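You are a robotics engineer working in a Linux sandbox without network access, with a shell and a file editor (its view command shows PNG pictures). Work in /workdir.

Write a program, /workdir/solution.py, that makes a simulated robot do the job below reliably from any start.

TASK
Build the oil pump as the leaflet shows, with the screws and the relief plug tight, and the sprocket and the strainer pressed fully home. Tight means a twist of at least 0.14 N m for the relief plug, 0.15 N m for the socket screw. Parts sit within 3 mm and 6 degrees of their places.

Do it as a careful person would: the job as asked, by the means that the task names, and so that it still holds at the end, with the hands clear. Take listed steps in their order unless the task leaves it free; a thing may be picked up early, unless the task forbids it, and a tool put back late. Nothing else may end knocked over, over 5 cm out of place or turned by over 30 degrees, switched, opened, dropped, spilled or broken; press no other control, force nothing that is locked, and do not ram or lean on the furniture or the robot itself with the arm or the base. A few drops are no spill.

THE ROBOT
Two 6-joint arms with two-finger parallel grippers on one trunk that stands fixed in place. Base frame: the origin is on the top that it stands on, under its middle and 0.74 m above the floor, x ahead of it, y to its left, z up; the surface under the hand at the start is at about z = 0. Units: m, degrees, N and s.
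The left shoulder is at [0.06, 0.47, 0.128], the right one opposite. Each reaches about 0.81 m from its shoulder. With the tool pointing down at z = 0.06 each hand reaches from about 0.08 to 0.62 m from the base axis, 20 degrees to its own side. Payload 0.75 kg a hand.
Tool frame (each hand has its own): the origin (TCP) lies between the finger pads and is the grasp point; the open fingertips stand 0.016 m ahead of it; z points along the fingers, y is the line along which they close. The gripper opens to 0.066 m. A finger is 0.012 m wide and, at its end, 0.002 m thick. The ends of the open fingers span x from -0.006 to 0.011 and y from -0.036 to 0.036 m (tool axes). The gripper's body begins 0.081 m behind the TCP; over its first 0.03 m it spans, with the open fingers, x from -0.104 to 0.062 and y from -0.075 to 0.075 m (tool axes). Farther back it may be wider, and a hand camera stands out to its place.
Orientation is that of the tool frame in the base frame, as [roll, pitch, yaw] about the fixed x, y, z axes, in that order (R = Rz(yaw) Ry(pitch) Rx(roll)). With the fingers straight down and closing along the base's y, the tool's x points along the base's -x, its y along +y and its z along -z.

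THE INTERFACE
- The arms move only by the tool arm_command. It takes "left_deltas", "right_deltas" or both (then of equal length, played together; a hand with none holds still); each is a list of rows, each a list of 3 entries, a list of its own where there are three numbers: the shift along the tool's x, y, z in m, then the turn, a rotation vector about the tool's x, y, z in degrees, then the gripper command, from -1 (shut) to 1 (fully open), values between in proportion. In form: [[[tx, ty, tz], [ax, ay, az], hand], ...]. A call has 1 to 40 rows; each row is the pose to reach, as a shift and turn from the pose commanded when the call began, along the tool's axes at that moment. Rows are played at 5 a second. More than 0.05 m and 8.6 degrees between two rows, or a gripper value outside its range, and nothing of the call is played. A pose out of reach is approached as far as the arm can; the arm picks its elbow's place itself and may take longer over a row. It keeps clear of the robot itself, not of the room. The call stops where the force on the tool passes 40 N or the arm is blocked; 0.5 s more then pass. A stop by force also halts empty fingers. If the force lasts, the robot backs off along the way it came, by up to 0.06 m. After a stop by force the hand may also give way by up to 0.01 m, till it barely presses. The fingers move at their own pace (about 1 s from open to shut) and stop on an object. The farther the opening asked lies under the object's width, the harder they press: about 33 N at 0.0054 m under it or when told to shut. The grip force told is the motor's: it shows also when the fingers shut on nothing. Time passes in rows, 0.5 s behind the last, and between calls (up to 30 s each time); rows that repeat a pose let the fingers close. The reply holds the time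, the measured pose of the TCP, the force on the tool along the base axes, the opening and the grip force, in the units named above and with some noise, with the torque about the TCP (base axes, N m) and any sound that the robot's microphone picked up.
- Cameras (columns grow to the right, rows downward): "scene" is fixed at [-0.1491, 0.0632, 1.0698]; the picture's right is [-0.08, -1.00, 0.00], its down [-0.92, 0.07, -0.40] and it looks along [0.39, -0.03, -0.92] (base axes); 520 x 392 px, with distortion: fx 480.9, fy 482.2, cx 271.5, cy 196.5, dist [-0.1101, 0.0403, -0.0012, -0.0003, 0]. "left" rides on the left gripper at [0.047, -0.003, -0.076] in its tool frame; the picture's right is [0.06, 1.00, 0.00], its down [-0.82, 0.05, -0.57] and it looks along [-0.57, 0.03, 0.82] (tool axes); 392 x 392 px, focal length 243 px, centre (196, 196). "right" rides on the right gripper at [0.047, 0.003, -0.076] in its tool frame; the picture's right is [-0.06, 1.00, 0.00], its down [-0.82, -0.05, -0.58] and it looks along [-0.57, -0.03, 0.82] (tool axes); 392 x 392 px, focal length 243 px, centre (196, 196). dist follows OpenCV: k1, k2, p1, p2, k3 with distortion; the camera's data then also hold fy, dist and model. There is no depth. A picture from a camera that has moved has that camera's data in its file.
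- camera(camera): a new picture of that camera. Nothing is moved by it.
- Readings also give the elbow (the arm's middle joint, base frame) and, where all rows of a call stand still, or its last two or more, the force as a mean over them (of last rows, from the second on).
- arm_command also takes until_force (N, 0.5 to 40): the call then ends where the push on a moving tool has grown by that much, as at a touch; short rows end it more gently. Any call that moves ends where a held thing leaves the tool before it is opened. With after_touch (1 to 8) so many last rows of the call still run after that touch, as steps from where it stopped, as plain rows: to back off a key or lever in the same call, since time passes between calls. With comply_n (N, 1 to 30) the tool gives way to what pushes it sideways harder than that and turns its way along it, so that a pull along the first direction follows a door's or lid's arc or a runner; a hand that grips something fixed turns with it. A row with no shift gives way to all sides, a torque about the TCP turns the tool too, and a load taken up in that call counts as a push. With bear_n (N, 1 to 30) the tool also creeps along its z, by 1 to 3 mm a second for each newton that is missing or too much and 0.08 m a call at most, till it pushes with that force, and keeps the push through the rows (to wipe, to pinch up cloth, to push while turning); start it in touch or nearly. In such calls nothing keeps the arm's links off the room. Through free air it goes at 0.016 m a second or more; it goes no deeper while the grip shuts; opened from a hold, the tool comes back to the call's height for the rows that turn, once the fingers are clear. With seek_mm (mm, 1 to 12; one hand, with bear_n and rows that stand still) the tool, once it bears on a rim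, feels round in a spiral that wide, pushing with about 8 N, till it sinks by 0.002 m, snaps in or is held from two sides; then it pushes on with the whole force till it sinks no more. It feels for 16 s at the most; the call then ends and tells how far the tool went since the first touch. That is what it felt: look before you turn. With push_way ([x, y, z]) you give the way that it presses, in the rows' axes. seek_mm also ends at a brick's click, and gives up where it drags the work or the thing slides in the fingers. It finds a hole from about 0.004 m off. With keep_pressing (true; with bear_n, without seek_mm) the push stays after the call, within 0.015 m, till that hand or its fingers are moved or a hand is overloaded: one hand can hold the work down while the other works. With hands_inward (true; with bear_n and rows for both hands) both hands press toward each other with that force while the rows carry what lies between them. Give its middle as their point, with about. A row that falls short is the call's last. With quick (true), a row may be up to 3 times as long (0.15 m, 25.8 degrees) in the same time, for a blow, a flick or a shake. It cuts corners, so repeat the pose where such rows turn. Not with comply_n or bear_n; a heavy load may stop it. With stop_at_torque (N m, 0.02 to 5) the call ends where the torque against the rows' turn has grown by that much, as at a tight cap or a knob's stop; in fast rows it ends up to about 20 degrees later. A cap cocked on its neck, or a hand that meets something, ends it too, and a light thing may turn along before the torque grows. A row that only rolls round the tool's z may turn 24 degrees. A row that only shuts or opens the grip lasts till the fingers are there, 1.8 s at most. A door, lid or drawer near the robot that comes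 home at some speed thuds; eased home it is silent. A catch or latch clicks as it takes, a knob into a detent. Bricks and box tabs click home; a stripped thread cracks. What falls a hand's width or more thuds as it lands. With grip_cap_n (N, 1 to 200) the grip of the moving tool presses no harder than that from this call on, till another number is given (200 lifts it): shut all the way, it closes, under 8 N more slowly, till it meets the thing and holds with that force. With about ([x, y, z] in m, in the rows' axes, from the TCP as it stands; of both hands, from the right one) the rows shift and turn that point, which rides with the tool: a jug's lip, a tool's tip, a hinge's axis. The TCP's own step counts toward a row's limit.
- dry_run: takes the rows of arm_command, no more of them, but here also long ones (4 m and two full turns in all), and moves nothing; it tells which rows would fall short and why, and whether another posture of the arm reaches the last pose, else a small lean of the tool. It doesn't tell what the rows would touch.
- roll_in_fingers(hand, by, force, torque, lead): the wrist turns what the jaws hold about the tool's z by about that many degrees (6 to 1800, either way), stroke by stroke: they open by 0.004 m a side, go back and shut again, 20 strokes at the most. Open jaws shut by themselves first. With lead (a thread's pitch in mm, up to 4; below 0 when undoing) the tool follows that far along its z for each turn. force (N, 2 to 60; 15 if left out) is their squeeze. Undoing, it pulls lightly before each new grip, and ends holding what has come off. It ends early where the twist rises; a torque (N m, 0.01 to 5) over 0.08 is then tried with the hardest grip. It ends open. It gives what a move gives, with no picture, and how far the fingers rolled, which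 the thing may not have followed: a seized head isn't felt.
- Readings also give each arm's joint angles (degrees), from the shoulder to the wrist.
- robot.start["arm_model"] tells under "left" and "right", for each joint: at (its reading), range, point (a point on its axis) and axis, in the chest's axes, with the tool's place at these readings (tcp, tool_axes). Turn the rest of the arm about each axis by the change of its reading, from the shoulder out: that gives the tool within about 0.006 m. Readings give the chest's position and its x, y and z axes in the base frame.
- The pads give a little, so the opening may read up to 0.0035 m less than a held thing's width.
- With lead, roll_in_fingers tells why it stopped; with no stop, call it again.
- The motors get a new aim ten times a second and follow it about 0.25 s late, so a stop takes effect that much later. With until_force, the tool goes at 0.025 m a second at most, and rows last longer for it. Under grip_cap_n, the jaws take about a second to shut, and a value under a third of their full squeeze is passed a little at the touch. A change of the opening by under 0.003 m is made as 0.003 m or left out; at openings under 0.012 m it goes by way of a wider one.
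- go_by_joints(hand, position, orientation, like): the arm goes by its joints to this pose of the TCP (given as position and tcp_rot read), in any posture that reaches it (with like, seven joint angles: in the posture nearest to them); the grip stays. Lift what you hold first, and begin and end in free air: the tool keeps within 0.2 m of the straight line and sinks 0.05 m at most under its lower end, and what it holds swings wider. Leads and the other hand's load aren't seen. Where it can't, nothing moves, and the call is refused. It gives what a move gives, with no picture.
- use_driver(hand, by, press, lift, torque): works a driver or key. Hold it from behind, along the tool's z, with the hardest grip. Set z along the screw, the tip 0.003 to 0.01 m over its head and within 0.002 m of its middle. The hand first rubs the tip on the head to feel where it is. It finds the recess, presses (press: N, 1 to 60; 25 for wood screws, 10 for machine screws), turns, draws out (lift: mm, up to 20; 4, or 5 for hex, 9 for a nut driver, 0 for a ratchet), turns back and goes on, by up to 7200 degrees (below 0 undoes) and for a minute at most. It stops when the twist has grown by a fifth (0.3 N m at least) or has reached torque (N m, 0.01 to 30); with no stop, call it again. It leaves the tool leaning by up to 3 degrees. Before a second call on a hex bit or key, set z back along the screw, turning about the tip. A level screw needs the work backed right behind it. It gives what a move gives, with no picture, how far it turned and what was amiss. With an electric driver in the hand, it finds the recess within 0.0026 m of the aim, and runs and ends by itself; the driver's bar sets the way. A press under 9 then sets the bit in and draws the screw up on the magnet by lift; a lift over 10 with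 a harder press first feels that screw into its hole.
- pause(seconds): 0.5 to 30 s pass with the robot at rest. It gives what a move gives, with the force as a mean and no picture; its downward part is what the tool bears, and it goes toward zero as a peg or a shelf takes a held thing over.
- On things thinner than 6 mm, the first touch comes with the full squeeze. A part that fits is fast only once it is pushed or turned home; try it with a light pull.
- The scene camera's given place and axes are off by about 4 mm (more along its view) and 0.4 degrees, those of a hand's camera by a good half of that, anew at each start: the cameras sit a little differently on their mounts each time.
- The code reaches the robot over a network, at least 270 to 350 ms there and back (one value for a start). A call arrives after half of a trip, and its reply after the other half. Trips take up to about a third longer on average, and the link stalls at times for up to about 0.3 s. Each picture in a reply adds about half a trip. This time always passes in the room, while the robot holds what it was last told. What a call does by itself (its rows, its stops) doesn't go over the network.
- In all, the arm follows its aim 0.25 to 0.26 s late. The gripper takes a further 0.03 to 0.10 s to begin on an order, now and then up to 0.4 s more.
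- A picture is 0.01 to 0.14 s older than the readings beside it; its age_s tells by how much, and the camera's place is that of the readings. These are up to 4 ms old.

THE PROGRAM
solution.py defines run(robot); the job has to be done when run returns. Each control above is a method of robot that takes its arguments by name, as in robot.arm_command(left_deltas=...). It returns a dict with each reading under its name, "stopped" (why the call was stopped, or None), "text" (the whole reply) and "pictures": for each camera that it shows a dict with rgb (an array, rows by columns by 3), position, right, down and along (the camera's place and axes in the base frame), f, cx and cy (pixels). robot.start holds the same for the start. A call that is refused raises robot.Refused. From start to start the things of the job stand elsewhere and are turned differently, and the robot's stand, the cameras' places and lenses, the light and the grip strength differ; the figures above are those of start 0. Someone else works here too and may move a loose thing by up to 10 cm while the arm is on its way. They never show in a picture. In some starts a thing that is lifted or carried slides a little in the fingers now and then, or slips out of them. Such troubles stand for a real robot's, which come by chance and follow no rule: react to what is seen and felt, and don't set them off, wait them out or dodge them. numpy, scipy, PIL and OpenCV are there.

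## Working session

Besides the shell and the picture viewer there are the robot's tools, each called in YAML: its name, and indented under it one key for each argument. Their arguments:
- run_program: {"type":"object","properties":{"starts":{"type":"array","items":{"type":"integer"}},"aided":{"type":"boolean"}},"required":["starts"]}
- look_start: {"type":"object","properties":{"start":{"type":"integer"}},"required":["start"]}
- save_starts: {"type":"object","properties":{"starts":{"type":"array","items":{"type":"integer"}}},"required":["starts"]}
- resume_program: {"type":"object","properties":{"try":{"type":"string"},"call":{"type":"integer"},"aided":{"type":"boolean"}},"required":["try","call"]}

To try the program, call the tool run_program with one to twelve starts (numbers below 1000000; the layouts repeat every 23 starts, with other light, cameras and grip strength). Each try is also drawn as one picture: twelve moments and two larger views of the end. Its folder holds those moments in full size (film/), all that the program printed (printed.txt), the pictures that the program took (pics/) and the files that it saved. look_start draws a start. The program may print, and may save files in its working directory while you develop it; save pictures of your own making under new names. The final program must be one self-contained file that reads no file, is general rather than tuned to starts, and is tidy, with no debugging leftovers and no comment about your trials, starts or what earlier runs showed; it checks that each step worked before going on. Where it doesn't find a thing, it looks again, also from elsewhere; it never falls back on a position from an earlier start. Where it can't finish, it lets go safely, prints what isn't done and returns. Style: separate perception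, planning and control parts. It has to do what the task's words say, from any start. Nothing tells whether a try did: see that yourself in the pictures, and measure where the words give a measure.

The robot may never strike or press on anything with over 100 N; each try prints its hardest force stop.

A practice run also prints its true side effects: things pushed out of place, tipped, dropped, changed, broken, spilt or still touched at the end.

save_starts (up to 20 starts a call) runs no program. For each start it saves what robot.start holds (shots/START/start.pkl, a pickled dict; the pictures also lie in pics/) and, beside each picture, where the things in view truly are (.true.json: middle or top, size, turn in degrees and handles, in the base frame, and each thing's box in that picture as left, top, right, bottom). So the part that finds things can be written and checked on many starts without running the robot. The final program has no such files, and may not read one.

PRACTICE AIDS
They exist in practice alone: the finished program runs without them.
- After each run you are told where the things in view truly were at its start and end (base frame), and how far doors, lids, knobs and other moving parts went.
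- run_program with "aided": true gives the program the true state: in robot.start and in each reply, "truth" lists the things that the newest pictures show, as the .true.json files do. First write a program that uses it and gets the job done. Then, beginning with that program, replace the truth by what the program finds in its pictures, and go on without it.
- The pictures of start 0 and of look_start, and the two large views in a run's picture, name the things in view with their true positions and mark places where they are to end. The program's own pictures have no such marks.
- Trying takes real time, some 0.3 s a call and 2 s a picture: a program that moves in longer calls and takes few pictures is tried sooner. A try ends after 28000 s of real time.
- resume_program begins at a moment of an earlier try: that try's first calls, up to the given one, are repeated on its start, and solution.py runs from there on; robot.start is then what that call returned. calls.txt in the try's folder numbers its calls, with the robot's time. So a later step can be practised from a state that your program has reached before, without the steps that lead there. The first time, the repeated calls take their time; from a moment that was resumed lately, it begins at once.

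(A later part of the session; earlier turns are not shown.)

```bash
cd /workdir && cat src/40_view.py src/45_fit.py src/55_bench.py src/57_overview.py
```

```text
# ---------------------------------------------------------------------------------------------------------
# Perception: pictures and edge fitting
# ---------------------------------------------------------------------------------------------------------

class View:
    """One picture with its lens, split into the colour channels that the edge search uses."""

    MIX = np.array([[0.33, 0.45, 0.22], [-0.8, 0.0, 0.8], [1.0, -1.0, 0.0], [0.4, 0.3, -0.7], [-1.0, 1.0, 0.0]])

    def __init__(self, picture):
        self.rgb = np.asarray(picture["rgb"], np.float32)
        self.focal = np.array([picture["f"], picture.get("fy", picture["f"])], float)
        self.centre = np.array([picture["cx"], picture["cy"]], float) - 0.5
        self.free = np.ones(self.rgb.shape[:2], np.uint8)
        if np.any(picture.get("dist", 0)):
            self.straighten(np.asarray(picture["dist"], float))
        axes = np.array([picture["right"], picture["down"], picture["along"]]).T
        self.told_pose = pose(np.asarray(picture["position"]) * 1000, nearest_rotation(axes))
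        self.smooth = cv2.GaussianBlur(self.rgb, (0, 0), 0.6)
        self.height, self.width = self.free.shape

    def straighten(self, distortion, border=20):
        """Takes the lens's distortion out of the picture."""
        before, after = (np.r_[np.c_[np.diag(self.focal), self.centre + shift], [(0, 0, 1)]] for shift in (0, border))
        size = tuple(int(n) + 2 * border for n in self.free.shape[::-1])
        maps = cv2.initUndistortRectifyMap(before, distortion, None, after, size, cv2.CV_32FC1)
        self.rgb = cv2.remap(self.rgb, *maps, cv2.INTER_CUBIC, borderMode=cv2.BORDER_REPLICATE)
        self.free, self.centre = cv2.remap(self.free, *maps, cv2.INTER_NEAREST), self.centre + border

    def project(self, points):
        """Pixels of points given in the camera's frame."""
        return points[..., :2] / np.maximum(points[..., 2:], 1.0) * self.focal + self.centre

    def silhouette(self, shape, in_camera, margin=0):
        mask = np.zeros_like(self.free)
        for points, _ in shape.solids:
            pixels = self.project(apply(in_camera, points)).clip(-2000, 2000)
            cv2.fillConvexPoly(mask, cv2.convexHull(np.int32(pixels.round())), 1)
        if margin:
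            mask = cv2.dilate(mask, cv2.getStructuringElement(cv2.MORPH_ELLIPSE, (2 * margin + 1,) * 2))
        return mask

    def is_free(self, pixels):
        column, row = np.int32(pixels[..., 0].round()), np.int32(pixels[..., 1].round())
        inside = (column >= 3) & (column < self.width - 3) & (row >= 3) & (row < self.height - 3)
        return inside & (self.free[row.clip(0, self.height - 1), column.clip(0, self.width - 1)] > 0)

    def colours(self, pixels):
        flat = pixels.reshape(-1, 2)
        values = [map_coordinates(self.smooth[..., c], (flat[:, 1], flat[:, 0]), order=1, mode="nearest")
                  for c in range(3)]
        return np.stack(values, -1).reshape(pixels.shape[:-1] + (3,))

    def place_edges(self, edges, in_camera):
        """Pixels of edge samples and their outward normals in the picture."""
        points = apply(in_camera, edges[:, :3])
        pixels = self.project(points)
        tangent = unit(self.project(points + 0.1 * edges[:, 3:6] @ in_camera[:3, :3].T) - pixels)
        outward = self.project(points + 0.1 * edges[:, 6:9] @ in_camera[:3, :3].T) - pixels
        normals = np.c_[tangent[:, 1], -tangent[:, 0]]
        return pixels, normals * np.sign((normals * outward).sum(1) + 1e-12)[:, None]

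    def edge_responses(self, edges, pixels, normals, reach, step=0.5):
        """How much each place along each normal looks like the wanted edge: (offsets, responses)."""
        offsets = np.arange(-reach - 1, reach + 1.01, step)
        sideways = np.array([-0.8, 0.8])[:, None, None, None] * np.c_[-normals[:, 1], normals[:, 0]][:, None]
        colours = self.colours(pixels[:, None] + offsets[:, None] * normals[:, None] + sideways).mean(0)
        gap = int(round(1 / step))
        drop = colours[:, :-2 * gap] - colours[:, 2 * gap:]
        channel, sign = edges[:, 9].astype(int), edges[:, 10:11]
        response = np.einsum("nkc,nc->nk", drop, self.MIX[np.minimum(channel, GREEN)])
        response = np.where(sign == 0, np.abs(response), response * sign)
        response[channel == ANY] = np.linalg.norm(drop[channel == ANY], axis=2) / 1.5
        return offsets[gap:-gap], response

    def find_edges(self, edges, pixels, normals, reach):
        """The offset along each normal to the likeliest edge, and that edge's contrast."""
        offsets, response = self.edge_responses(edges, pixels, normals, reach)
        mid = response[:, 1:-1]
        peaks = (mid >= response[:, :-2]) & (mid > response[:, 2:])
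        merit = np.where(peaks, np.sqrt(np.maximum(mid, 0)), 0) * np.exp(-0.5 * (offsets[1:-1] / reach) ** 2)
        rows, best = np.arange(len(edges)), merit.argmax(1) + 1
        a, b, c = response[rows, best - 1], response[rows, best], response[rows, best + 1]
        fraction = np.clip(0.5 * (a - c) / np.minimum(a - 2 * b + c, -1e-6), -0.5, 0.5)
        return offsets[best] + fraction * (offsets[1] - offsets[0]), np.where(merit.max(1) > 0, b, 0.0)


class Thing:
    """A shape, where it is believed to be, and how well that is known (an information matrix of its pose)."""

    def __init__(self, name, shape, at=None, spread=None):
        self.name, self.shape = name, shape
        self.pose = np.eye(4) if at is None else at
        self.information = None if spread is None else information_of(spread)


def information_of(spread):
    return np.diag(1.0 / np.asarray(spread, float) ** 2)


def visible_edges(view, camera, things, blockers=()):
    """The edge samples of each thing, in its own frame, that this camera pose can see."""
    eye, found = camera[:3, 3], []
    for thing in things:
        local_eye = apply(inverse(thing.pose), eye)
        edges = thing.shape.edges_from(local_eye)
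        points = apply(inverse(camera) @ thing.pose, edges[:, :3])
        shows = ((local_eye - edges[:, :3]) * edges[:, 6:9]).sum(1) * edges[:, 11] <= 0
        found.append(edges[view.is_free(view.project(points)) & (points[:, 2] > 20) & shows])
    probes = np.vstack([apply(t.pose, e[:, :3] + 0.7 * e[:, 6:9] + 0.5 * UP) for t, e in zip(things, found)])
    seen = np.ones(len(probes), bool)
    for thing in [*things, *blockers]:
        back = inverse(thing.pose)
        seen[seen] = ~thing.shape.hides(apply(back, eye), apply(back, probes[seen]))
    return [e[keep] for e, keep in zip(found, np.split(seen, np.cumsum([len(e) for e in found])[:-1]))]


class Fit:
    """Moves the camera, some things, or both, till their edges lie on those of the picture."""

    EDGE_NOISE = 0.8
    MIN_CONTRAST = 7.0

    def __init__(self, view, camera, things, camera_information=None, moving=(), blockers=()):
        self.view, self.camera, self.blockers = view, camera, blockers
        self.things = [Thing(t.name, t.shape, t.pose) for t in things]
        self.moving = [things.index(t) for t in moving]
        self.priors = [(t.pose, t.information) for t in moving]
        self.priors.append((camera, information_of([1e-4] * 6) if camera_information is None else camera_information))
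        self.bloom = 0.0
        self.covariance, self.matched, self.expected = None, {}, {}

    def run(self, reaches, camera=None):
        """Searches within each reach in turn, from the believed camera pose or from the given one."""
        edges, self.camera = None, self.camera if camera is None else camera
        for turn, reach in enumerate(reaches):
            if edges is None or turn == len(reaches) // 2:
                edges = visible_edges(self.view, self.camera, self.things, self.blockers)
            self.improve(edges, reach)
        return self

    def improve(self, edges, reach):
        size = 6 * len(self.priors) + 1
        rows, offsets, weights = [np.zeros((0, size))], [[]], [[]]
        for index, (thing, own) in enumerate(zip(self.things, edges)):
            self.expected[thing.name], self.matched[thing.name] = len(own), 0
            if not len(own):
                continue
            in_camera = inverse(self.camera) @ thing.pose
            pixels, normals = self.view.place_edges(own, in_camera)
            swell = own[:, 10] * (own[:, 9] == BRIGHT)
            offset, contrast = self.view.find_edges(own, pixels + normals * (self.bloom * swell)[:, None], normals, reach)
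            seen = apply(in_camera, own[:, :3])
            pull = np.c_[normals, -(normals * seen[:, :2]).sum(1) / seen[:, 2]] * self.view.focal[0] / seen[:, 2:]
            pull, points = pull @ self.camera[:3, :3].T, apply(thing.pose, own[:, :3])
            J = np.zeros((len(own), size))
            J[:, -7:-1] = -np.c_[pull, np.radians(np.cross(points - self.camera[:3, 3], pull))]
            J[:, -1] = swell
            if index in self.moving:
                k = 6 * self.moving.index(index)
                J[:, k:k + 6] = np.c_[pull, np.radians(np.cross(points - thing.pose[:3, 3], pull))]
            strong = contrast > self.MIN_CONTRAST
            self.matched[thing.name] = int((strong & (np.abs(offset) < 0.8)).sum())
            rows.append(J)
            offsets.append(offset)
            weights.append(strong * np.minimum(contrast / 30, 1))
        self.solve(np.vstack(rows), np.concatenate(offsets), np.concatenate(weights) / self.EDGE_NOISE ** 2, reach)

    def solve(self, J, offsets, weights, reach):
        poses = [self.things[i].pose for i in self.moving] + [self.camera]
        prior, pull = np.zeros((J.shape[1],) * 2), np.zeros(J.shape[1])
        for k, (now, (before, information)) in enumerate(zip(poses, self.priors)):
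            block = slice(6 * k, 6 * k + 6)
            prior[block, block], pull[block] = information, information @ difference(before, now)
        prior[-1, -1] = 1 / 0.15 ** 2
        pull[-1] = -prior[-1, -1] * self.bloom
        step = np.zeros(J.shape[1])
        for scale in (1.0, 0.5, 0.3, 0.25):
            w = weights / (1 + ((offsets - J @ step) / max(scale * reach, 0.45)) ** 2)
            H = prior + J.T @ (J * w[:, None])
            step = np.linalg.solve(H, pull + J.T @ (w * offsets))
        for k, index in enumerate(self.moving):
            self.things[index].pose = nudged(poses[k], step[6 * k:6 * k + 6])
        self.camera, self.bloom = nudged(self.camera, step[-7:-1]), self.bloom + step[-1]
        self.covariance = np.linalg.inv(H)

    def share(self, *things):
        """Which part of the edges that should show was found, of the given things or of all."""
        names = [t.name for t in things or self.things]
        return sum(self.matched[n] for n in names) / max(sum(self.expected[n] for n in names), 1)

    def count(self):
        return sum(self.matched.values())

    def pose_of(self, thing):
        return next(t.pose for t in self.things if t.name == thing.name)

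    def covariance_of(self, thing):
        k = 6 * [self.things[i].name for i in self.moving].index(thing.name)
        return self.covariance[k:k + 6, k:k + 6]


class Evidence:
    """The blurred slopes of a picture, for scoring many placements of edges at once."""

    def __init__(self, view, blur):
        soft = cv2.GaussianBlur(view.rgb, (0, 0), blur)
        channels = np.concatenate([soft @ view.MIX.T.astype(np.float32), soft.mean(2, keepdims=True)], axis=2)
        slopes = np.stack(np.gradient(channels, axis=(1, 0)), -1) * view.free[..., None, None] * (blur / 12)
        slopes[[0, -1]] = slopes[:, [0, -1]] = 0
        self.view, self.slopes = view, slopes.reshape(-1, 2)

    def score(self, edges, points, tangents, outwards):
        """How well each placement shows; points are placements by samples by 3, all in the camera's frame."""
        view = self.view
        x, y, z = np.moveaxis(points.astype(np.float32), -1, 0)
        x, y = x / np.maximum(z, 1), y / np.maximum(z, 1)
        column = np.int32((x * float(view.focal[0]) + float(view.centre[0] + 0.5)).clip(0, view.width - 1))
        row = np.int32((y * float(view.focal[1]) + float(view.centre[1] + 0.5)).clip(0, view.height - 1))
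        slope = self.slopes[(row * view.width + column) * 6 + edges[:, 9].astype(np.int32)]
        (tx, ty, tz), (ox, oy, oz) = np.float32(tangents.T), np.float32(outwards.T)
        nx, ny = ty - y * tz, x * tz - tx
        drop = (slope[..., 0] * nx + slope[..., 1] * ny) / np.hypot(nx, ny).clip(1e-6)
        drop *= -np.sign(nx * (ox - x * oz) + ny * (oy - y * oz))
        drop = np.where(edges[:, 10] == 0, np.abs(drop), drop * np.float32(edges[:, 10]))
        return np.tanh(np.maximum(drop, 0)).mean(-1)


def best_apart(candidates, scores, distance, count):
    """Indices of the best candidates that differ from each other by more than the distance."""
    scores, chosen = scores.astype(float), []
    while len(chosen) < count and np.isfinite(scores).any():
        chosen.append(int(scores.argmax()))
        scores[np.abs(candidates - candidates[chosen[-1]]).max(1) <= distance] = -np.inf
    return chosen


def some_of(rows, count):
    return rows[np.linspace(0, len(rows) - 1, min(count, len(rows))).astype(int)]


def edges_in(frame, edges):
    """Edge samples in another frame."""
    return np.c_[apply(frame, edges[:, :3]), edges[:, 3:6] @ frame[:3, :3].T, edges[:, 6:9] @ frame[:3, :3].T, edges[:, 9:]]


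def likely_turns(view, camera, things, span, count):
    """Camera poses, turned by up to span from the given one, from which the things' edges show best."""
    seen = zip(things, visible_edges(view, camera, things))
    edges = some_of(np.vstack([edges_in(inverse(camera) @ t.pose, e) for t, e in seen]), 200)
    if len(edges) < 30:
        return []
    pan, roll = np.arange(-span, span + 0.1, 0.7), np.arange(-0.7 * span, 0.7 * span + 0.1, 1.4)
    turns = np.array([(a, b, c) for a in pan for b in pan for c in roll])
    matrices = np.array([rotation(t) for t in turns])
    scores = Evidence(view, 2.5).score(edges, edges[:, :3] @ matrices, edges[:, 3:6], edges[:, 6:9])
    return [camera @ pose(R=matrices[i]) for i in best_apart(turns, scores, 1.5, count)]


def spot(view, camera, shape, area, span, blockers=(), count=5):
    """Where a shape may stand on the bench: (share of its edges found, pose) for the likeliest places, best first.

    The area is its lowest and its highest x and y; the shape is tried in turns over the span, around zero.
    """
    back, radius = inverse(camera), np.linalg.norm(shape.corners()[:, :2], axis=1).max()
    pixel = np.linalg.norm(camera[:3, 3] - (*np.mean(area, axis=0), 0)) / view.focal[0]
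    grain = max(1.3 * pixel, 1.5, 0.65 * np.sqrt(radius))
    places = np.stack(np.meshgrid(*(np.arange(a, b, grain) for a, b in zip(*area)), [0.0]), -1).reshape(-1, 3)
    places = places[cv2.dilate(view.free, np.ones((41, 41)))[tuple(np.int32(
        view.project(apply(back, places)).clip(0, (view.width - 1, view.height - 1))).T[::-1])] > 0]
    for thing in blockers:
        places = places[~thing.shape.hides(apply(inverse(thing.pose), camera[:3, 3]), apply(inverse(thing.pose), places + UP))]
    if not len(places):
        return []
    step = np.degrees(1.8 * grain / radius)
    turns = (np.arange(int(span / step) + 1) + 0.5) * span / (int(span / step) + 1) - span / 2
    evidence, scores = Evidence(view, max(0.8, 0.55 * grain / pixel)), []
    for turn in turns:
        eye = apply(inverse(flat_pose(*places.mean(0), turn)), camera[:3, 3])
        edges = shape.edges_from(eye)
        edges = edges[((eye - edges[:, :3]) * edges[:, 6:9]).sum(1) * edges[:, 11] <= 0]
        edges = some_of(edges[~shape.hides(eye, edges[:, :3] + 0.7 * edges[:, 6:9] + 0.5 * UP)], 64)
        edges = edges_in(pose(R=back[:3, :3]) @ flat_pose(0, 0, 0, turn), edges)
        scores.append(np.concatenate([evidence.score(edges, chunk[:, None] + edges[:, :3], edges[:, 3:6], edges[:, 6:9])
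                                      for chunk in np.array_split(apply(back, places), len(places) // 2000 + 1)]))
    candidates = np.c_[np.tile(places[:, :2], (len(turns), 1)), np.repeat(turns, len(places))]
    found = []
    for x, y, turn in candidates[best_apart(candidates / (grain, grain, step), np.concatenate(scores), 2.5, count)]:
        thing = Thing("sought", shape, flat_pose(x, y, 0, turn), (grain, grain, 0.2, 0.1, 0.1, step))
        fit = Fit(view, camera, [thing], None, [thing], blockers).run((max(3, 1.5 * grain / pixel), 3, 2, 2))
        found.append((fit.count() / max(fit.expected["sought"], 0.35 * len(shape.samples)), fit.pose_of(thing)))
    return sorted(found, key=lambda item: -item[0])


class Bench:
    """What is believed about the things on the bench."""

    def __init__(self, trunk):
        self.body = Thing("body", body_shape())
        self.trays = {"left": Thing("left tray", tray_shape(55)), "right": Thing("right tray", tray_shape(56))}
        self.key, self.leaflet, self.trunk = Thing("hex key", key_shape()), Thing("leaflet", leaflet_shape()), trunk
        self.parts = list_parts()

    def part(self, name):
        return next(p for p in self.parts if p.name == name)

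    def seat_parts(self):
        """Puts the parts that come in the trays into their seats."""
        self.key.pose = self.trays["right"].pose @ flat_pose(52, -38)
        for part in self.parts:
            if part.where == SEATED:
                part.pose = self.trays[part.seat[0]].pose @ flat_pose(*part.seat[1:])

    def standing(self):
        return [p for p in self.parts if p.pose is not None and p.where != HELD]

    def landmarks(self):
        """The things whose places are known well."""
        sides = [side for side, tray in self.trays.items() if tray.information is None]
        parts = [p for p in self.parts if p.where == PLACED or (p.where == SEATED and p.seat[0] in sides)]
        return [self.body] + [self.trays[side] for side in sides] + parts

    def loose(self):
        return [p for p in self.parts if p.where == LOOSE]

    def fixtures(self):
        return [self.body, *self.trays.values(), self.key, self.leaflet, self.trunk]

    def obstacles(self):
        return self.fixtures() + self.standing()

    def place_of(self, part, height, turn=0.0):
        return self.body.pose @ flat_pose(*part.place, height, turn)

    def turn_of(self, T):
        return yaw_of(inverse(self.body.pose) @ T)

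    def fitting_turn(self, part):
        """A turn against the body in which the part fits: the idler gear has to mesh with the drive gear."""
        if part.name == "idler gear":
            return 20 - self.turn_of(self.part("drive gear").pose)
        return 0.0


class Overview:
    """The fixed camera. Its pictures are laid over each other, so that the dark arms drop out as they move."""

    WORKSPACE = np.array([(-100, -550), (600, 680)])

    def __init__(self, robot, bench):
        self.robot, self.bench = robot, bench
        self.picture = robot.start["pictures"]["scene"]

    def shoot(self, afresh=False):
        picture = self.robot.camera(camera="scene")["pictures"]["scene"]
        old, new = (np.asarray(p["rgb"], np.float32) for p in (self.picture, picture))
        hidden = (old.max(axis=2) > new.max(axis=2) + 12) & (not afresh)
        self.picture = {**picture, "rgb": np.where(hidden[..., None], old, new)}

    def find_fixtures(self):
        """Places the body, the trays and the leaflet; gives the share of the edges found of the one that shows worst."""
        view, bench, found, shares = View(self.picture), self.bench, [], []

        def find(thing, area):
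            share, thing.pose = (spot(view, view.told_pose, thing.shape, area, 90, found) or [(0.0, thing.pose)])[0]
            found.append(thing)
            shares.append(share)

        find(bench.body, ((50, -250), (480, 350)))
        middle = bench.body.pose[:2, 3]
        for side, area in (("left", ((-200, 120), (200, 400))), ("right", ((-200, -400), (200, -120)))):
            find(bench.trays[side], middle + area)
            bench.trays[side].information = information_of([2.5, 2.5, 0.05, 0.02, 0.02, 0.8])
        find(bench.leaflet, middle + ((50, -350), (350, 350)))
        log("fixtures", np.array(shares))  #DEV
        bench.seat_parts()
        return min(shares)

    def places_of(self, part):
        """Where a part may be lying: (share of its edges found, pose), best first."""
        view, bench = View(self.picture), self.bench
        blockers = [bench.body, *bench.trays.values(), bench.leaflet]
        return spot(view, view.told_pose, part.shape, self.WORKSPACE, part.symmetry, blockers)

    def darkness(self, point):
        """How dark the picture is round a point of the bench, as where the robot hides it."""
        view = View(self.picture)
        around = point + np.stack(np.meshgrid(*[np.linspace(-80, 80, 9)] * 2, [0]), -1).reshape(-1, 3)
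        pixels = view.project(apply(inverse(view.told_pose), around))
        return np.mean((view.colours(pixels).max(1) < 0.6 * np.median(view.rgb)) | ~view.is_free(pixels))
```

```bash
cd /workdir && cat src/60_chain.py src/62_calibration.py src/65_arm.py src/67_eye.py
```

```text
# ---------------------------------------------------------------------------------------------------------
# Control: the arm's kinematics, and what the cameras teach about its errors
# ---------------------------------------------------------------------------------------------------------

class Chain:
    """The six joints of one arm, from the model that the robot tells."""

    JOINTS = [0, 1, 3, 4, 5, 6]

    def __init__(self, model, chest):
        self.at = np.array(model["at"], float)[self.JOINTS]
        self.limits = np.array(model["range"], float)[self.JOINTS]
        self.points = apply(chest, np.array(model["point"])[self.JOINTS] * 1000)
        self.axes = unit(np.array(model["axis"], float)[self.JOINTS]) @ chest[:3, :3].T
        self.tool = chest @ pose(np.array(model["tcp"]) * 1000, nearest_rotation(np.array(model["tool_axes"]).T))
        self.clockwise = np.eye(6)[5] * np.sign(self.axes[5] @ self.tool[:3, 2])

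    def place(self, joints):
        """The tool's pose, and a point and the axis of each joint."""
        T, points, axes = np.eye(4), [], []
        for point, axis, turn in zip(self.points, self.axes, joints - self.at):
            points.append(apply(T, point))
            axes.append(T[:3, :3] @ axis)
            R = rotation(axis * turn)
            T = T @ pose(point - R @ point, R)
        return T @ self.tool, np.array(points), np.array(axes)

    def jacobian(self, joints):
        tool, points, axes = self.place(joints)
        return np.vstack([np.radians(np.cross(axes, tool[:3, 3] - points)).T, axes.T])

    def solve(self, target, joints):
        """Joint angles near the given ones for a tool pose, or None if it is out of reach."""
        for _ in range(40):
            miss = difference(target, self.place(joints)[0])
            if np.abs(miss).max() < 0.002:
                return joints
            J = self.jacobian(joints)
            step = np.linalg.solve(J.T @ J + 1e-4 * np.eye(6), J.T @ miss)
            joints = joints + step * min(1.0, 20 / np.abs(step).max())
        return None

    def reach(self, target):
        """Joint angles with the elbow up for a tool pose, or None if it is too far or near a joint's limit."""
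        wrist = apply(target @ inverse(self.tool), self.points[4]) - self.points[1]
        span = np.linalg.norm(self.points[2] - self.points[1]) + np.linalg.norm(self.points[4] - self.points[2])
        if np.linalg.norm(wrist) > 0.965 * span:
            return None
        bearing = np.degrees(np.arctan2(wrist[1], wrist[0]))
        joints = np.array([bearing * np.sign(self.axes[0, 2]), 0.0, 90.0, 0.0, 90.0, 0.0])
        seed = self.place(joints)[0]
        joints += self.clockwise * yaw_of(inverse(seed) @ target)
        joints = self.solve(target, joints)
        if joints is None:
            return None
        joints[5] = wrapped(joints[5])
        return joints if self.allows(joints) and abs(joints[3]) < 85 and joints[4] > 20 else None

    def allows(self, joints):
        return ((joints > self.limits[:, 0] + 5) & (joints < self.limits[:, 1] - 5)).all()

    def gravity_loads(self, joints):
        """The turning effect of the arm's own weight on each joint, in rough N m."""
        tool, points, axes = self.place(joints)
        masses = ((1, (points[1] + points[2]) / 2, 0.8), (2, points[3], 0.7), (4, apply(tool, (-10, 0, -105)), 0.7))
        loads = np.zeros(6)
        for last, centre, mass in masses:
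            loads[:last + 1] -= 0.0098 * mass * (np.cross(centre - points, UP) * axes).sum(1)[:last + 1]
        return loads


class Calibration:
    """A Kalman filter on how the tool's true pose differs from the one that the motors tell.

    Its states are joint offsets, gear errors, sag under the arm's weight, the places of the arm's foot and of
    the tool, link lengths, and last a local rest that fades as the hand moves away from its latest fix.
    """

    SPREAD = np.r_[[1.2] * 3, [3.0] * 3, [0.3] * 6, [0.12] * 2, 9, 9, 3, 0.5, 0.5, 1.2, [0.7] * 3, [0.15] * 3, [1.3] * 3]
    LOCAL = np.array([0.6, 0.6, 0.6, 0.15, 0.15, 0.15])
    PICTURE = np.array([0.1, 0.1, 0.1, 0.04, 0.04, 0.04])

    def __init__(self, chain):
        self.chain = chain
        self.states = np.zeros(len(self.SPREAD) + 6)
        self.covariance = np.diag(np.r_[self.SPREAD, self.LOCAL] ** 2)
        self.last_fix = np.eye(4)

    def linearised(self, joints):
        """The tool's pose with the joint offsets alone, each state's effect on it, and the local rest's share."""
        joints = joints + self.states[:6]
        tool, points, axes = self.chain.place(joints)
        J = self.chain.jacobian(joints)
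        links = np.c_[[unit(points[2] - points[1]), unit(points[4] - points[2]), axes[1]], np.zeros((3, 3))].T
        effects = np.c_[J, J * np.radians(joints), (J * self.chain.gravity_loads(joints))[:, 1:3],
                        lever(tool[:3, 3] - points[0]), np.kron(np.eye(2), tool[:3, :3]), links, np.eye(6)]
        away = difference(tool, self.last_fix) / np.repeat([120.0, 60.0], 3)
        return tool, effects, np.exp(-0.5 * away @ away)

    def faded(self, share):
        keep = np.r_[np.ones(len(self.SPREAD)), [share] * 6]
        fresh = np.r_[np.zeros(len(self.SPREAD)), self.LOCAL ** 2 * (1.01 - share ** 2)]
        return self.states * keep, self.covariance * np.outer(keep, keep) + np.diag(fresh)

    def predict(self, joints):
        """The true pose of the tool at these joint readings, and its covariance."""
        tool, effects, share = self.linearised(joints)
        states, covariance = self.faded(share)
        return nudged(tool, effects[:, 6:] @ states[6:]), effects @ covariance @ effects.T + np.diag(self.PICTURE ** 2)

    def learn(self, joints, seen, seen_covariance):
        """Takes in a pose that a picture has refined from the predicted one."""
        expected, expected_covariance = self.predict(joints)
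        self.last_fix, effects, share = self.linearised(joints)
        states, covariance = self.faded(share)
        gain = covariance @ effects.T @ np.linalg.inv(expected_covariance)
        self.states = states + gain @ difference(seen, expected)
        self.covariance = covariance - gain @ (expected_covariance - seen_covariance) @ gain.T

    def expect_change(self):
        """Loosens the local rest, as after a change of load."""
        self.covariance[-6:, -6:] += np.diag(self.LOCAL ** 2)

    def joints_for(self, target, near):
        """The joint readings at which the tool is truly at the target, or None if it is out of reach."""
        joints = self.chain.solve(target, near)
        for _ in range(3):
            if joints is None:
                return None
            miss = difference(target, self.predict(joints)[0])
            joints = self.chain.solve(nudged(self.chain.place(joints)[0], miss), joints)
        return joints


class Trouble(Exception):
    """A step has gone wrong in a way that another try may mend."""


class Friction:
    """Learns how far each joint's aim has to lead it: for its sag, and for a dry friction that grows with its load."""

    def __init__(self):
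        self.states = np.array([[0.0] * 6, [0, -0.165, -0.15, -0.55, -0.45, 0],
                                [0.11, 0.14, 0.12, 0.13, 0.17, 0.12], [0, 0.105, 0.1, 0.3, 0.3, 0]]).T
        self.covariance = np.tile(np.diag([0.06, 0.03, 0.08, 0.025]) ** 2, (6, 1, 1))

    @staticmethod
    def causes(loads, ways):
        return np.c_[np.ones(6), loads, ways * np.ones(6), ways * np.abs(loads)]

    def lead(self, loads, ways):
        return (self.states * self.causes(loads, ways)).sum(1)

    def expect_change(self, spread):
        self.covariance[:, 0, 0] += spread ** 2

    def learn(self, lead, loads, moved):
        """A joint that has come to rest in free air trails its aim by all of these."""
        self.expect_change(0.015)
        causes = self.causes(loads, np.sign(moved))
        for joint in np.flatnonzero(np.abs(moved) > 0.6):
            h, P = causes[joint], self.covariance[joint]
            miss = lead[joint] - h @ self.states[joint]
            variance = h @ P @ h + max(0.17, abs(miss) / 2) ** 2
            self.states[joint] += P @ h * miss / variance
            self.covariance[joint] = P - np.outer(P @ h, h @ P) / variance


class Arm:
    """Moves one arm to true poses, against the friction and the softness of its joints."""

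    FULL_OPENING = 66.0
    SHOULDER = 1
    SCATTER = np.array([0.1, 0.1, 0.12, 0.1, 0.1, 0.1])
    STIFFNESS = np.radians([70, 245, 280, 62, 110, 10])

    def __init__(self, robot, side):
        self.robot, self.side, start = robot, side, robot.start
        chest = pose(np.array(start["chest position"]) * 1000, nearest_rotation(np.array(start["chest axes"]).T))
        self.chain = Chain(start["arm_model"][side], chest)
        self.calibration, self.friction = Calibration(self.chain), Friction()
        self.sounds = []
        self.note(start)
        self.aim, self.asked_opening = self.joints, self.FULL_OPENING

    def note(self, reply):
        """Takes in the readings of a reply; the reading of the tool's pose sharpens those of the joints."""
        def reading(name):
            return np.array(reply[f"{self.side}_{name}"], float)

        self.read = pose(reading("position") * 1000, from_angles(*reading("tcp_rot")))
        joints = reading("joint angles")[Chain.JOINTS]
        J, miss = self.chain.jacobian(joints), difference(self.read, self.chain.place(joints)[0])
        self.joints = joints + np.linalg.solve(J.T @ J + 0.5 * np.eye(6), J.T @ miss)
        self.opening, self.force = float(reading("opening")) * 1000, reading("ft_force")
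        self.sounds.append(str(reply.get("heard", "")))
        self.twist, self.reply = -reading("torque") @ self.read[:3, 2], reply

    def has_heard(self, sound):
        return any(sound in heard for heard in self.sounds)

    def tool(self):
        return self.calibration.predict(self.joints)[0]

    def aim_for(self, joints, ways=0):
        return joints + self.friction.lead(self.chain.gravity_loads(joints), ways)

    def relax(self):
        """Sets the aim to where the joints are, so that the arm pushes on nothing."""
        self.aim = self.aim_for(self.joints)
        T = self.chain.place(self.aim)[0]
        try:
            self.note(self.robot.go_by_joints(hand=self.side, position=(T[:3, 3] / 1000).tolist(),
                                              orientation=to_angles(T[:3, :3]).tolist(),
                                              like=np.insert(self.aim, 2, 0.0).tolist()))
        except self.robot.Refused:
            self.note(self.robot.pause(seconds=0.5))

    def command(self, steps, **options):
        """Plays rows, given as poses from the commanded one; a call that is cut short leaves the arm relaxed."""
        grip = 2 * self.asked_opening / self.FULL_OPENING - 1
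        rows = [[(shift / 1000).tolist(), turn.tolist(), grip] for shift, turn in steps]
        self.note(self.robot.arm_command(**{self.side + "_deltas": rows}, **options))
        self.stop = self.reply["stopped"]
        if not self.stop and "out of reach" in self.reply["text"]:
            self.stop = "a pose is out of its reach"
        if not self.stop and "bear_n" not in options and np.abs(self.aim - self.joints).max() > 8:
            self.stop = "it is far from its aim"
        dev_command(self, options)  #DEV
        if self.stop:
            self.relax()
        return not self.stop

    def play(self, aims, **options):
        """Commands these joint angles, one set to a row."""
        while aims:
            back, steps = inverse(self.chain.place(self.aim)[0]), []
            for aim in aims[:40]:
                step = back @ self.chain.place(aim)[0]
                if np.abs(aim - self.aim).sum() > 170 and np.linalg.norm(rotation_vector(step[:3, :3])) > 140:
                    break
                steps.append((step[:3, 3], rotation_vector(step[:3, :3])))
            self.aim, aims = aims[len(steps) - 1], aims[len(steps):]
            if not self.command(steps, **options):
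                raise Trouble(f"the {self.side} arm was stopped: {self.stop}")

    def rows_to(self, last, aim, stride):
        """Even steps from one aim to another, none longer than the stride or than a row may turn."""
        count = 1
        while True:
            aims = np.linspace(last, aim, count + 1)
            poses = [self.chain.place(a)[0] for a in aims]
            steps = np.array([difference(b, a) for a, b in zip(poses, poses[1:])]).reshape(-1, 2, 3)
            over = max((np.linalg.norm(steps, axis=2) / (stride, 7.5)).max(), np.abs(aims[1] - aims[0]).max() / 12)
            if over <= 1:
                return list(aims[1:])
            count = int(np.ceil(count * over))

    def follow(self, *legs, stride=40.0, free=True, extra=0.0):
        """Goes along legs, each a list of joint readings; it takes up the joints' slack first and rests after each."""
        aims, here = [self.aim], self.joints
        for leg in legs:
            for index, there in enumerate(leg):
                moved = there - here
                ways = np.clip(moved / 0.05, -1, 1)
                if index == 0 and np.abs(moved).max() > 1:
                    aims += self.rows_to(aims[-1], self.aim_for(here, ways), 40.0)
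                aims += self.rows_to(aims[-1], self.aim_for(there, ways) + ways * extra, stride)
                here = there
            aims += aims[-1:] * 2
        self.play(aims[1:] + [self.aim_for(here)])
        if free:
            self.friction.learn(aims[-1] - self.joints, self.chain.gravity_loads(self.joints), moved)
            if np.abs(self.joints - here).max() > 1.2:
                log("    off its aim", self.joints - here)  #DEV
                self.relax()

    def straight(self, start, end, near):
        """Joint readings along a straight line between true poses, or None if it leaves the arm's reach."""
        path = []
        for T in between(start, end, int(np.linalg.norm(end[:3, 3] - start[:3, 3]) / 25) + 1):
            near = self.calibration.joints_for(T, near)
            if near is None:
                return None
            path.append(near)
        return path

    def move(self, target, stride=12.0, free=True):
        """Goes straight to a true pose nearby."""
        path = self.straight(self.tool(), target, self.joints)
        if path is None:
            raise Trouble(f"the {self.side} arm can't reach")
        self.follow(path, stride=stride, free=free)

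    def grip(self, opening, **options):
        self.asked_opening = min(opening, self.FULL_OPENING)
        self.play([self.aim] * 2, **options)

    def dip_way(self, point):
        """How a point of the tool moves for each mm that the shoulder alone raises it, and the turn for that."""
        motion = lever(self.tool()[:3, :3] @ point)[:3] @ self.chain.jacobian(self.joints)[:, self.SHOULDER]
        return motion / motion[2], np.eye(6)[self.SHOULDER] / motion[2]

    def dip(self, point, depth):
        """Lowers a point of the tool by the shoulder alone, which leaves no sideways scatter."""
        self.follow([self.joints - depth * self.dip_way(point)[1]], stride=4.0, free=False)

    def correction(self, miss, point, tolerance):
        """The change of joints that best makes up for a miss at a point of the tool, moving few of them."""
        J = lever(self.tool()[:3, :3] @ point) @ self.chain.jacobian(self.joints) / tolerance[:, None]
        miss, options = miss / tolerance, []
        for used in list(itertools.product((0, 1), repeat=6))[1:]:
            change = np.linalg.lstsq(J * used, miss, rcond=None)[0] * used
            options.append((np.sum((J @ change - miss) ** 2) + 0.5 * np.sum((J * self.SCATTER * used) ** 2), change))
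        return min(options, key=lambda option: option[0])[1]

    def line_up(self, target, point, heights, sideways, turn=0.6, tries=8):
        """Brings a point of the tool to where a dip of the shoulder takes it to its place in the target pose.

        It ends between the two heights over that place, and gives the miss that is left.
        """
        tolerance, extra = np.array([sideways, sideways, 0.8, 0.6, 0.6, turn]), np.zeros(6)
        for attempt in range(tries + 1):
            tool, way = self.tool(), self.dip_way(point)[0]
            miss = np.r_[apply(target, point) - apply(tool, point), difference(target, tool)[3:]]
            inside = heights[0] <= -miss[2] <= heights[1]
            miss[:3] += way * (-miss[2] if inside else np.mean(heights))
            near = np.hypot(*miss[:2]) < sideways * (1 + 0.5 * attempt / tries)
            if attempt == tries or (inside and near and (np.abs(miss[3:]) < 1.5 * tolerance[3:]).all()):
                log("    line_up", attempt, miss)  #DEV
                return np.linalg.norm(miss[:3])
            before, change = self.joints, self.correction(miss, point, tolerance)
            self.follow([before + change], free=False, extra=extra)
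            short = np.abs(change) - (self.joints - before) * np.sign(change)
            extra = np.where(change == 0, extra, (extra + 0.5 * short.clip(-0.25, 0.25)).clip(-0.3, 0.6))

    def press(self, target, force, point):
        """Goes on to a true pose with a push straight down; each joint is led by as much as it will give."""
        goal = self.calibration.joints_for(target, self.joints)
        J = lever(target[:3, :3] @ point)[:3] @ self.chain.jacobian(goal)
        give = np.degrees(J.T @ (-force * UP)) / 1000 / self.STIFFNESS
        aim = self.aim_for(goal, 0.5 * np.clip((goal - self.joints) / 0.3, -1, 1)) + give
        self.play(self.rows_to(self.aim, aim, 5.0) + [aim] * 3)
        dev_press(self, give)  #DEV

    def ease(self):
        """Takes a push back by degrees."""
        self.play(self.rows_to(self.aim, self.aim_for(self.joints), 10.0))

    def bear(self, force, seek=None, turns=(0.0, 0.0)):
        """Pushes straight down, feeling round for a hole or turning about the upright if asked; then relaxes."""
        down = -self.tool()[2, :3]
        options = {"bear_n": force, **({"seek_mm": seek} if seek else {})}
        if down[2] < 0.999:
            options["push_way"] = down.tolist()
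        if self.command([(np.zeros(3), down * turn) for turn in turns], **options):
            self.relax()

    def roll(self, angle, step=22.0, **options):
        """Turns the wrist alone, clockwise as seen from behind; tells whether it went all the way."""
        count = int(np.ceil(abs(angle) / step))
        self.aim = self.aim + angle * self.chain.clockwise
        turns = np.r_[np.arange(1, count + 1), count] / count * angle
        return self.command([(np.zeros(3), UP * turn) for turn in turns], **options)


class Eye:
    """The camera of one hand: finds its own place on the hand, the hand's place in the room, and things."""

    def __init__(self, robot, arm):
        self.robot, self.arm = robot, arm
        self.told_mount = inverse(arm.read) @ View(robot.start["pictures"][arm.side]).told_pose
        self.mount, self.mount_information = self.told_mount, information_of([2.5] * 3 + [0.25] * 3)

    def shoot(self):
        """A new picture, with the fingers masked."""
        view = View(self.robot.camera(camera=self.arm.side)["pictures"][self.arm.side])
        view.free = 1 - view.silhouette(fingers_shape(self.arm.opening), inverse(self.mount), 3)
        return view

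    def camera(self):
        """The camera's believed pose and the covariance of that."""
        tool, covariance = self.arm.calibration.predict(self.arm.joints)
        to_camera = lever(tool[:3, :3] @ self.mount[:3, 3])
        return tool @ self.mount, to_camera @ covariance @ to_camera.T

    def learn_mount(self):
        """Finds the camera's place from the outline of the empty fingers; tells whether that showed well."""
        view = self.shoot()
        view.free[:] = 1
        fingers = Thing("fingers", finger_edges(self.arm.opening))
        fit = Fit(view, self.mount, [fingers], self.mount_information).run((16, 10, 6, 4, 3, 2, 2))
        if fit.share() > 0.6:
            self.mount, self.mount_information = fit.camera, np.linalg.inv(fit.covariance[:6, :6])
        return fit.share() > 0.6

    def fix(self, view, things, moving=(), blockers=()):
        """Refines the camera's pose on things whose place is known; gives the fit, or None if they don't show."""
        camera, covariance = self.camera()
        spread = np.sqrt(np.diag(covariance))
        doubt = spread[3:].max() + spread[:3].max() / 3
        starts = [camera] + (likely_turns(view, camera, things, min(3 * doubt, 8), 3) if doubt > 1 else [])
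        reaches = (9, 6, 4, 3, 2, 2) if doubt > 0.4 else (5, 3, 2, 2)
        fits = [Fit(view, camera, things, np.linalg.inv(covariance), moving, blockers).run(reaches, c) for c in starts]
        fit = max(fits, key=Fit.count)
        if fit.share() < 0.45 or fit.count() < 30:
            return None
        tool = fit.camera @ inverse(self.mount)
        to_tool = lever(tool[:3, 3] - fit.camera[:3, 3])
        self.arm.calibration.learn(self.arm.joints, tool, to_tool @ fit.covariance[-7:-1, -7:-1] @ to_tool.T)
        return fit
```

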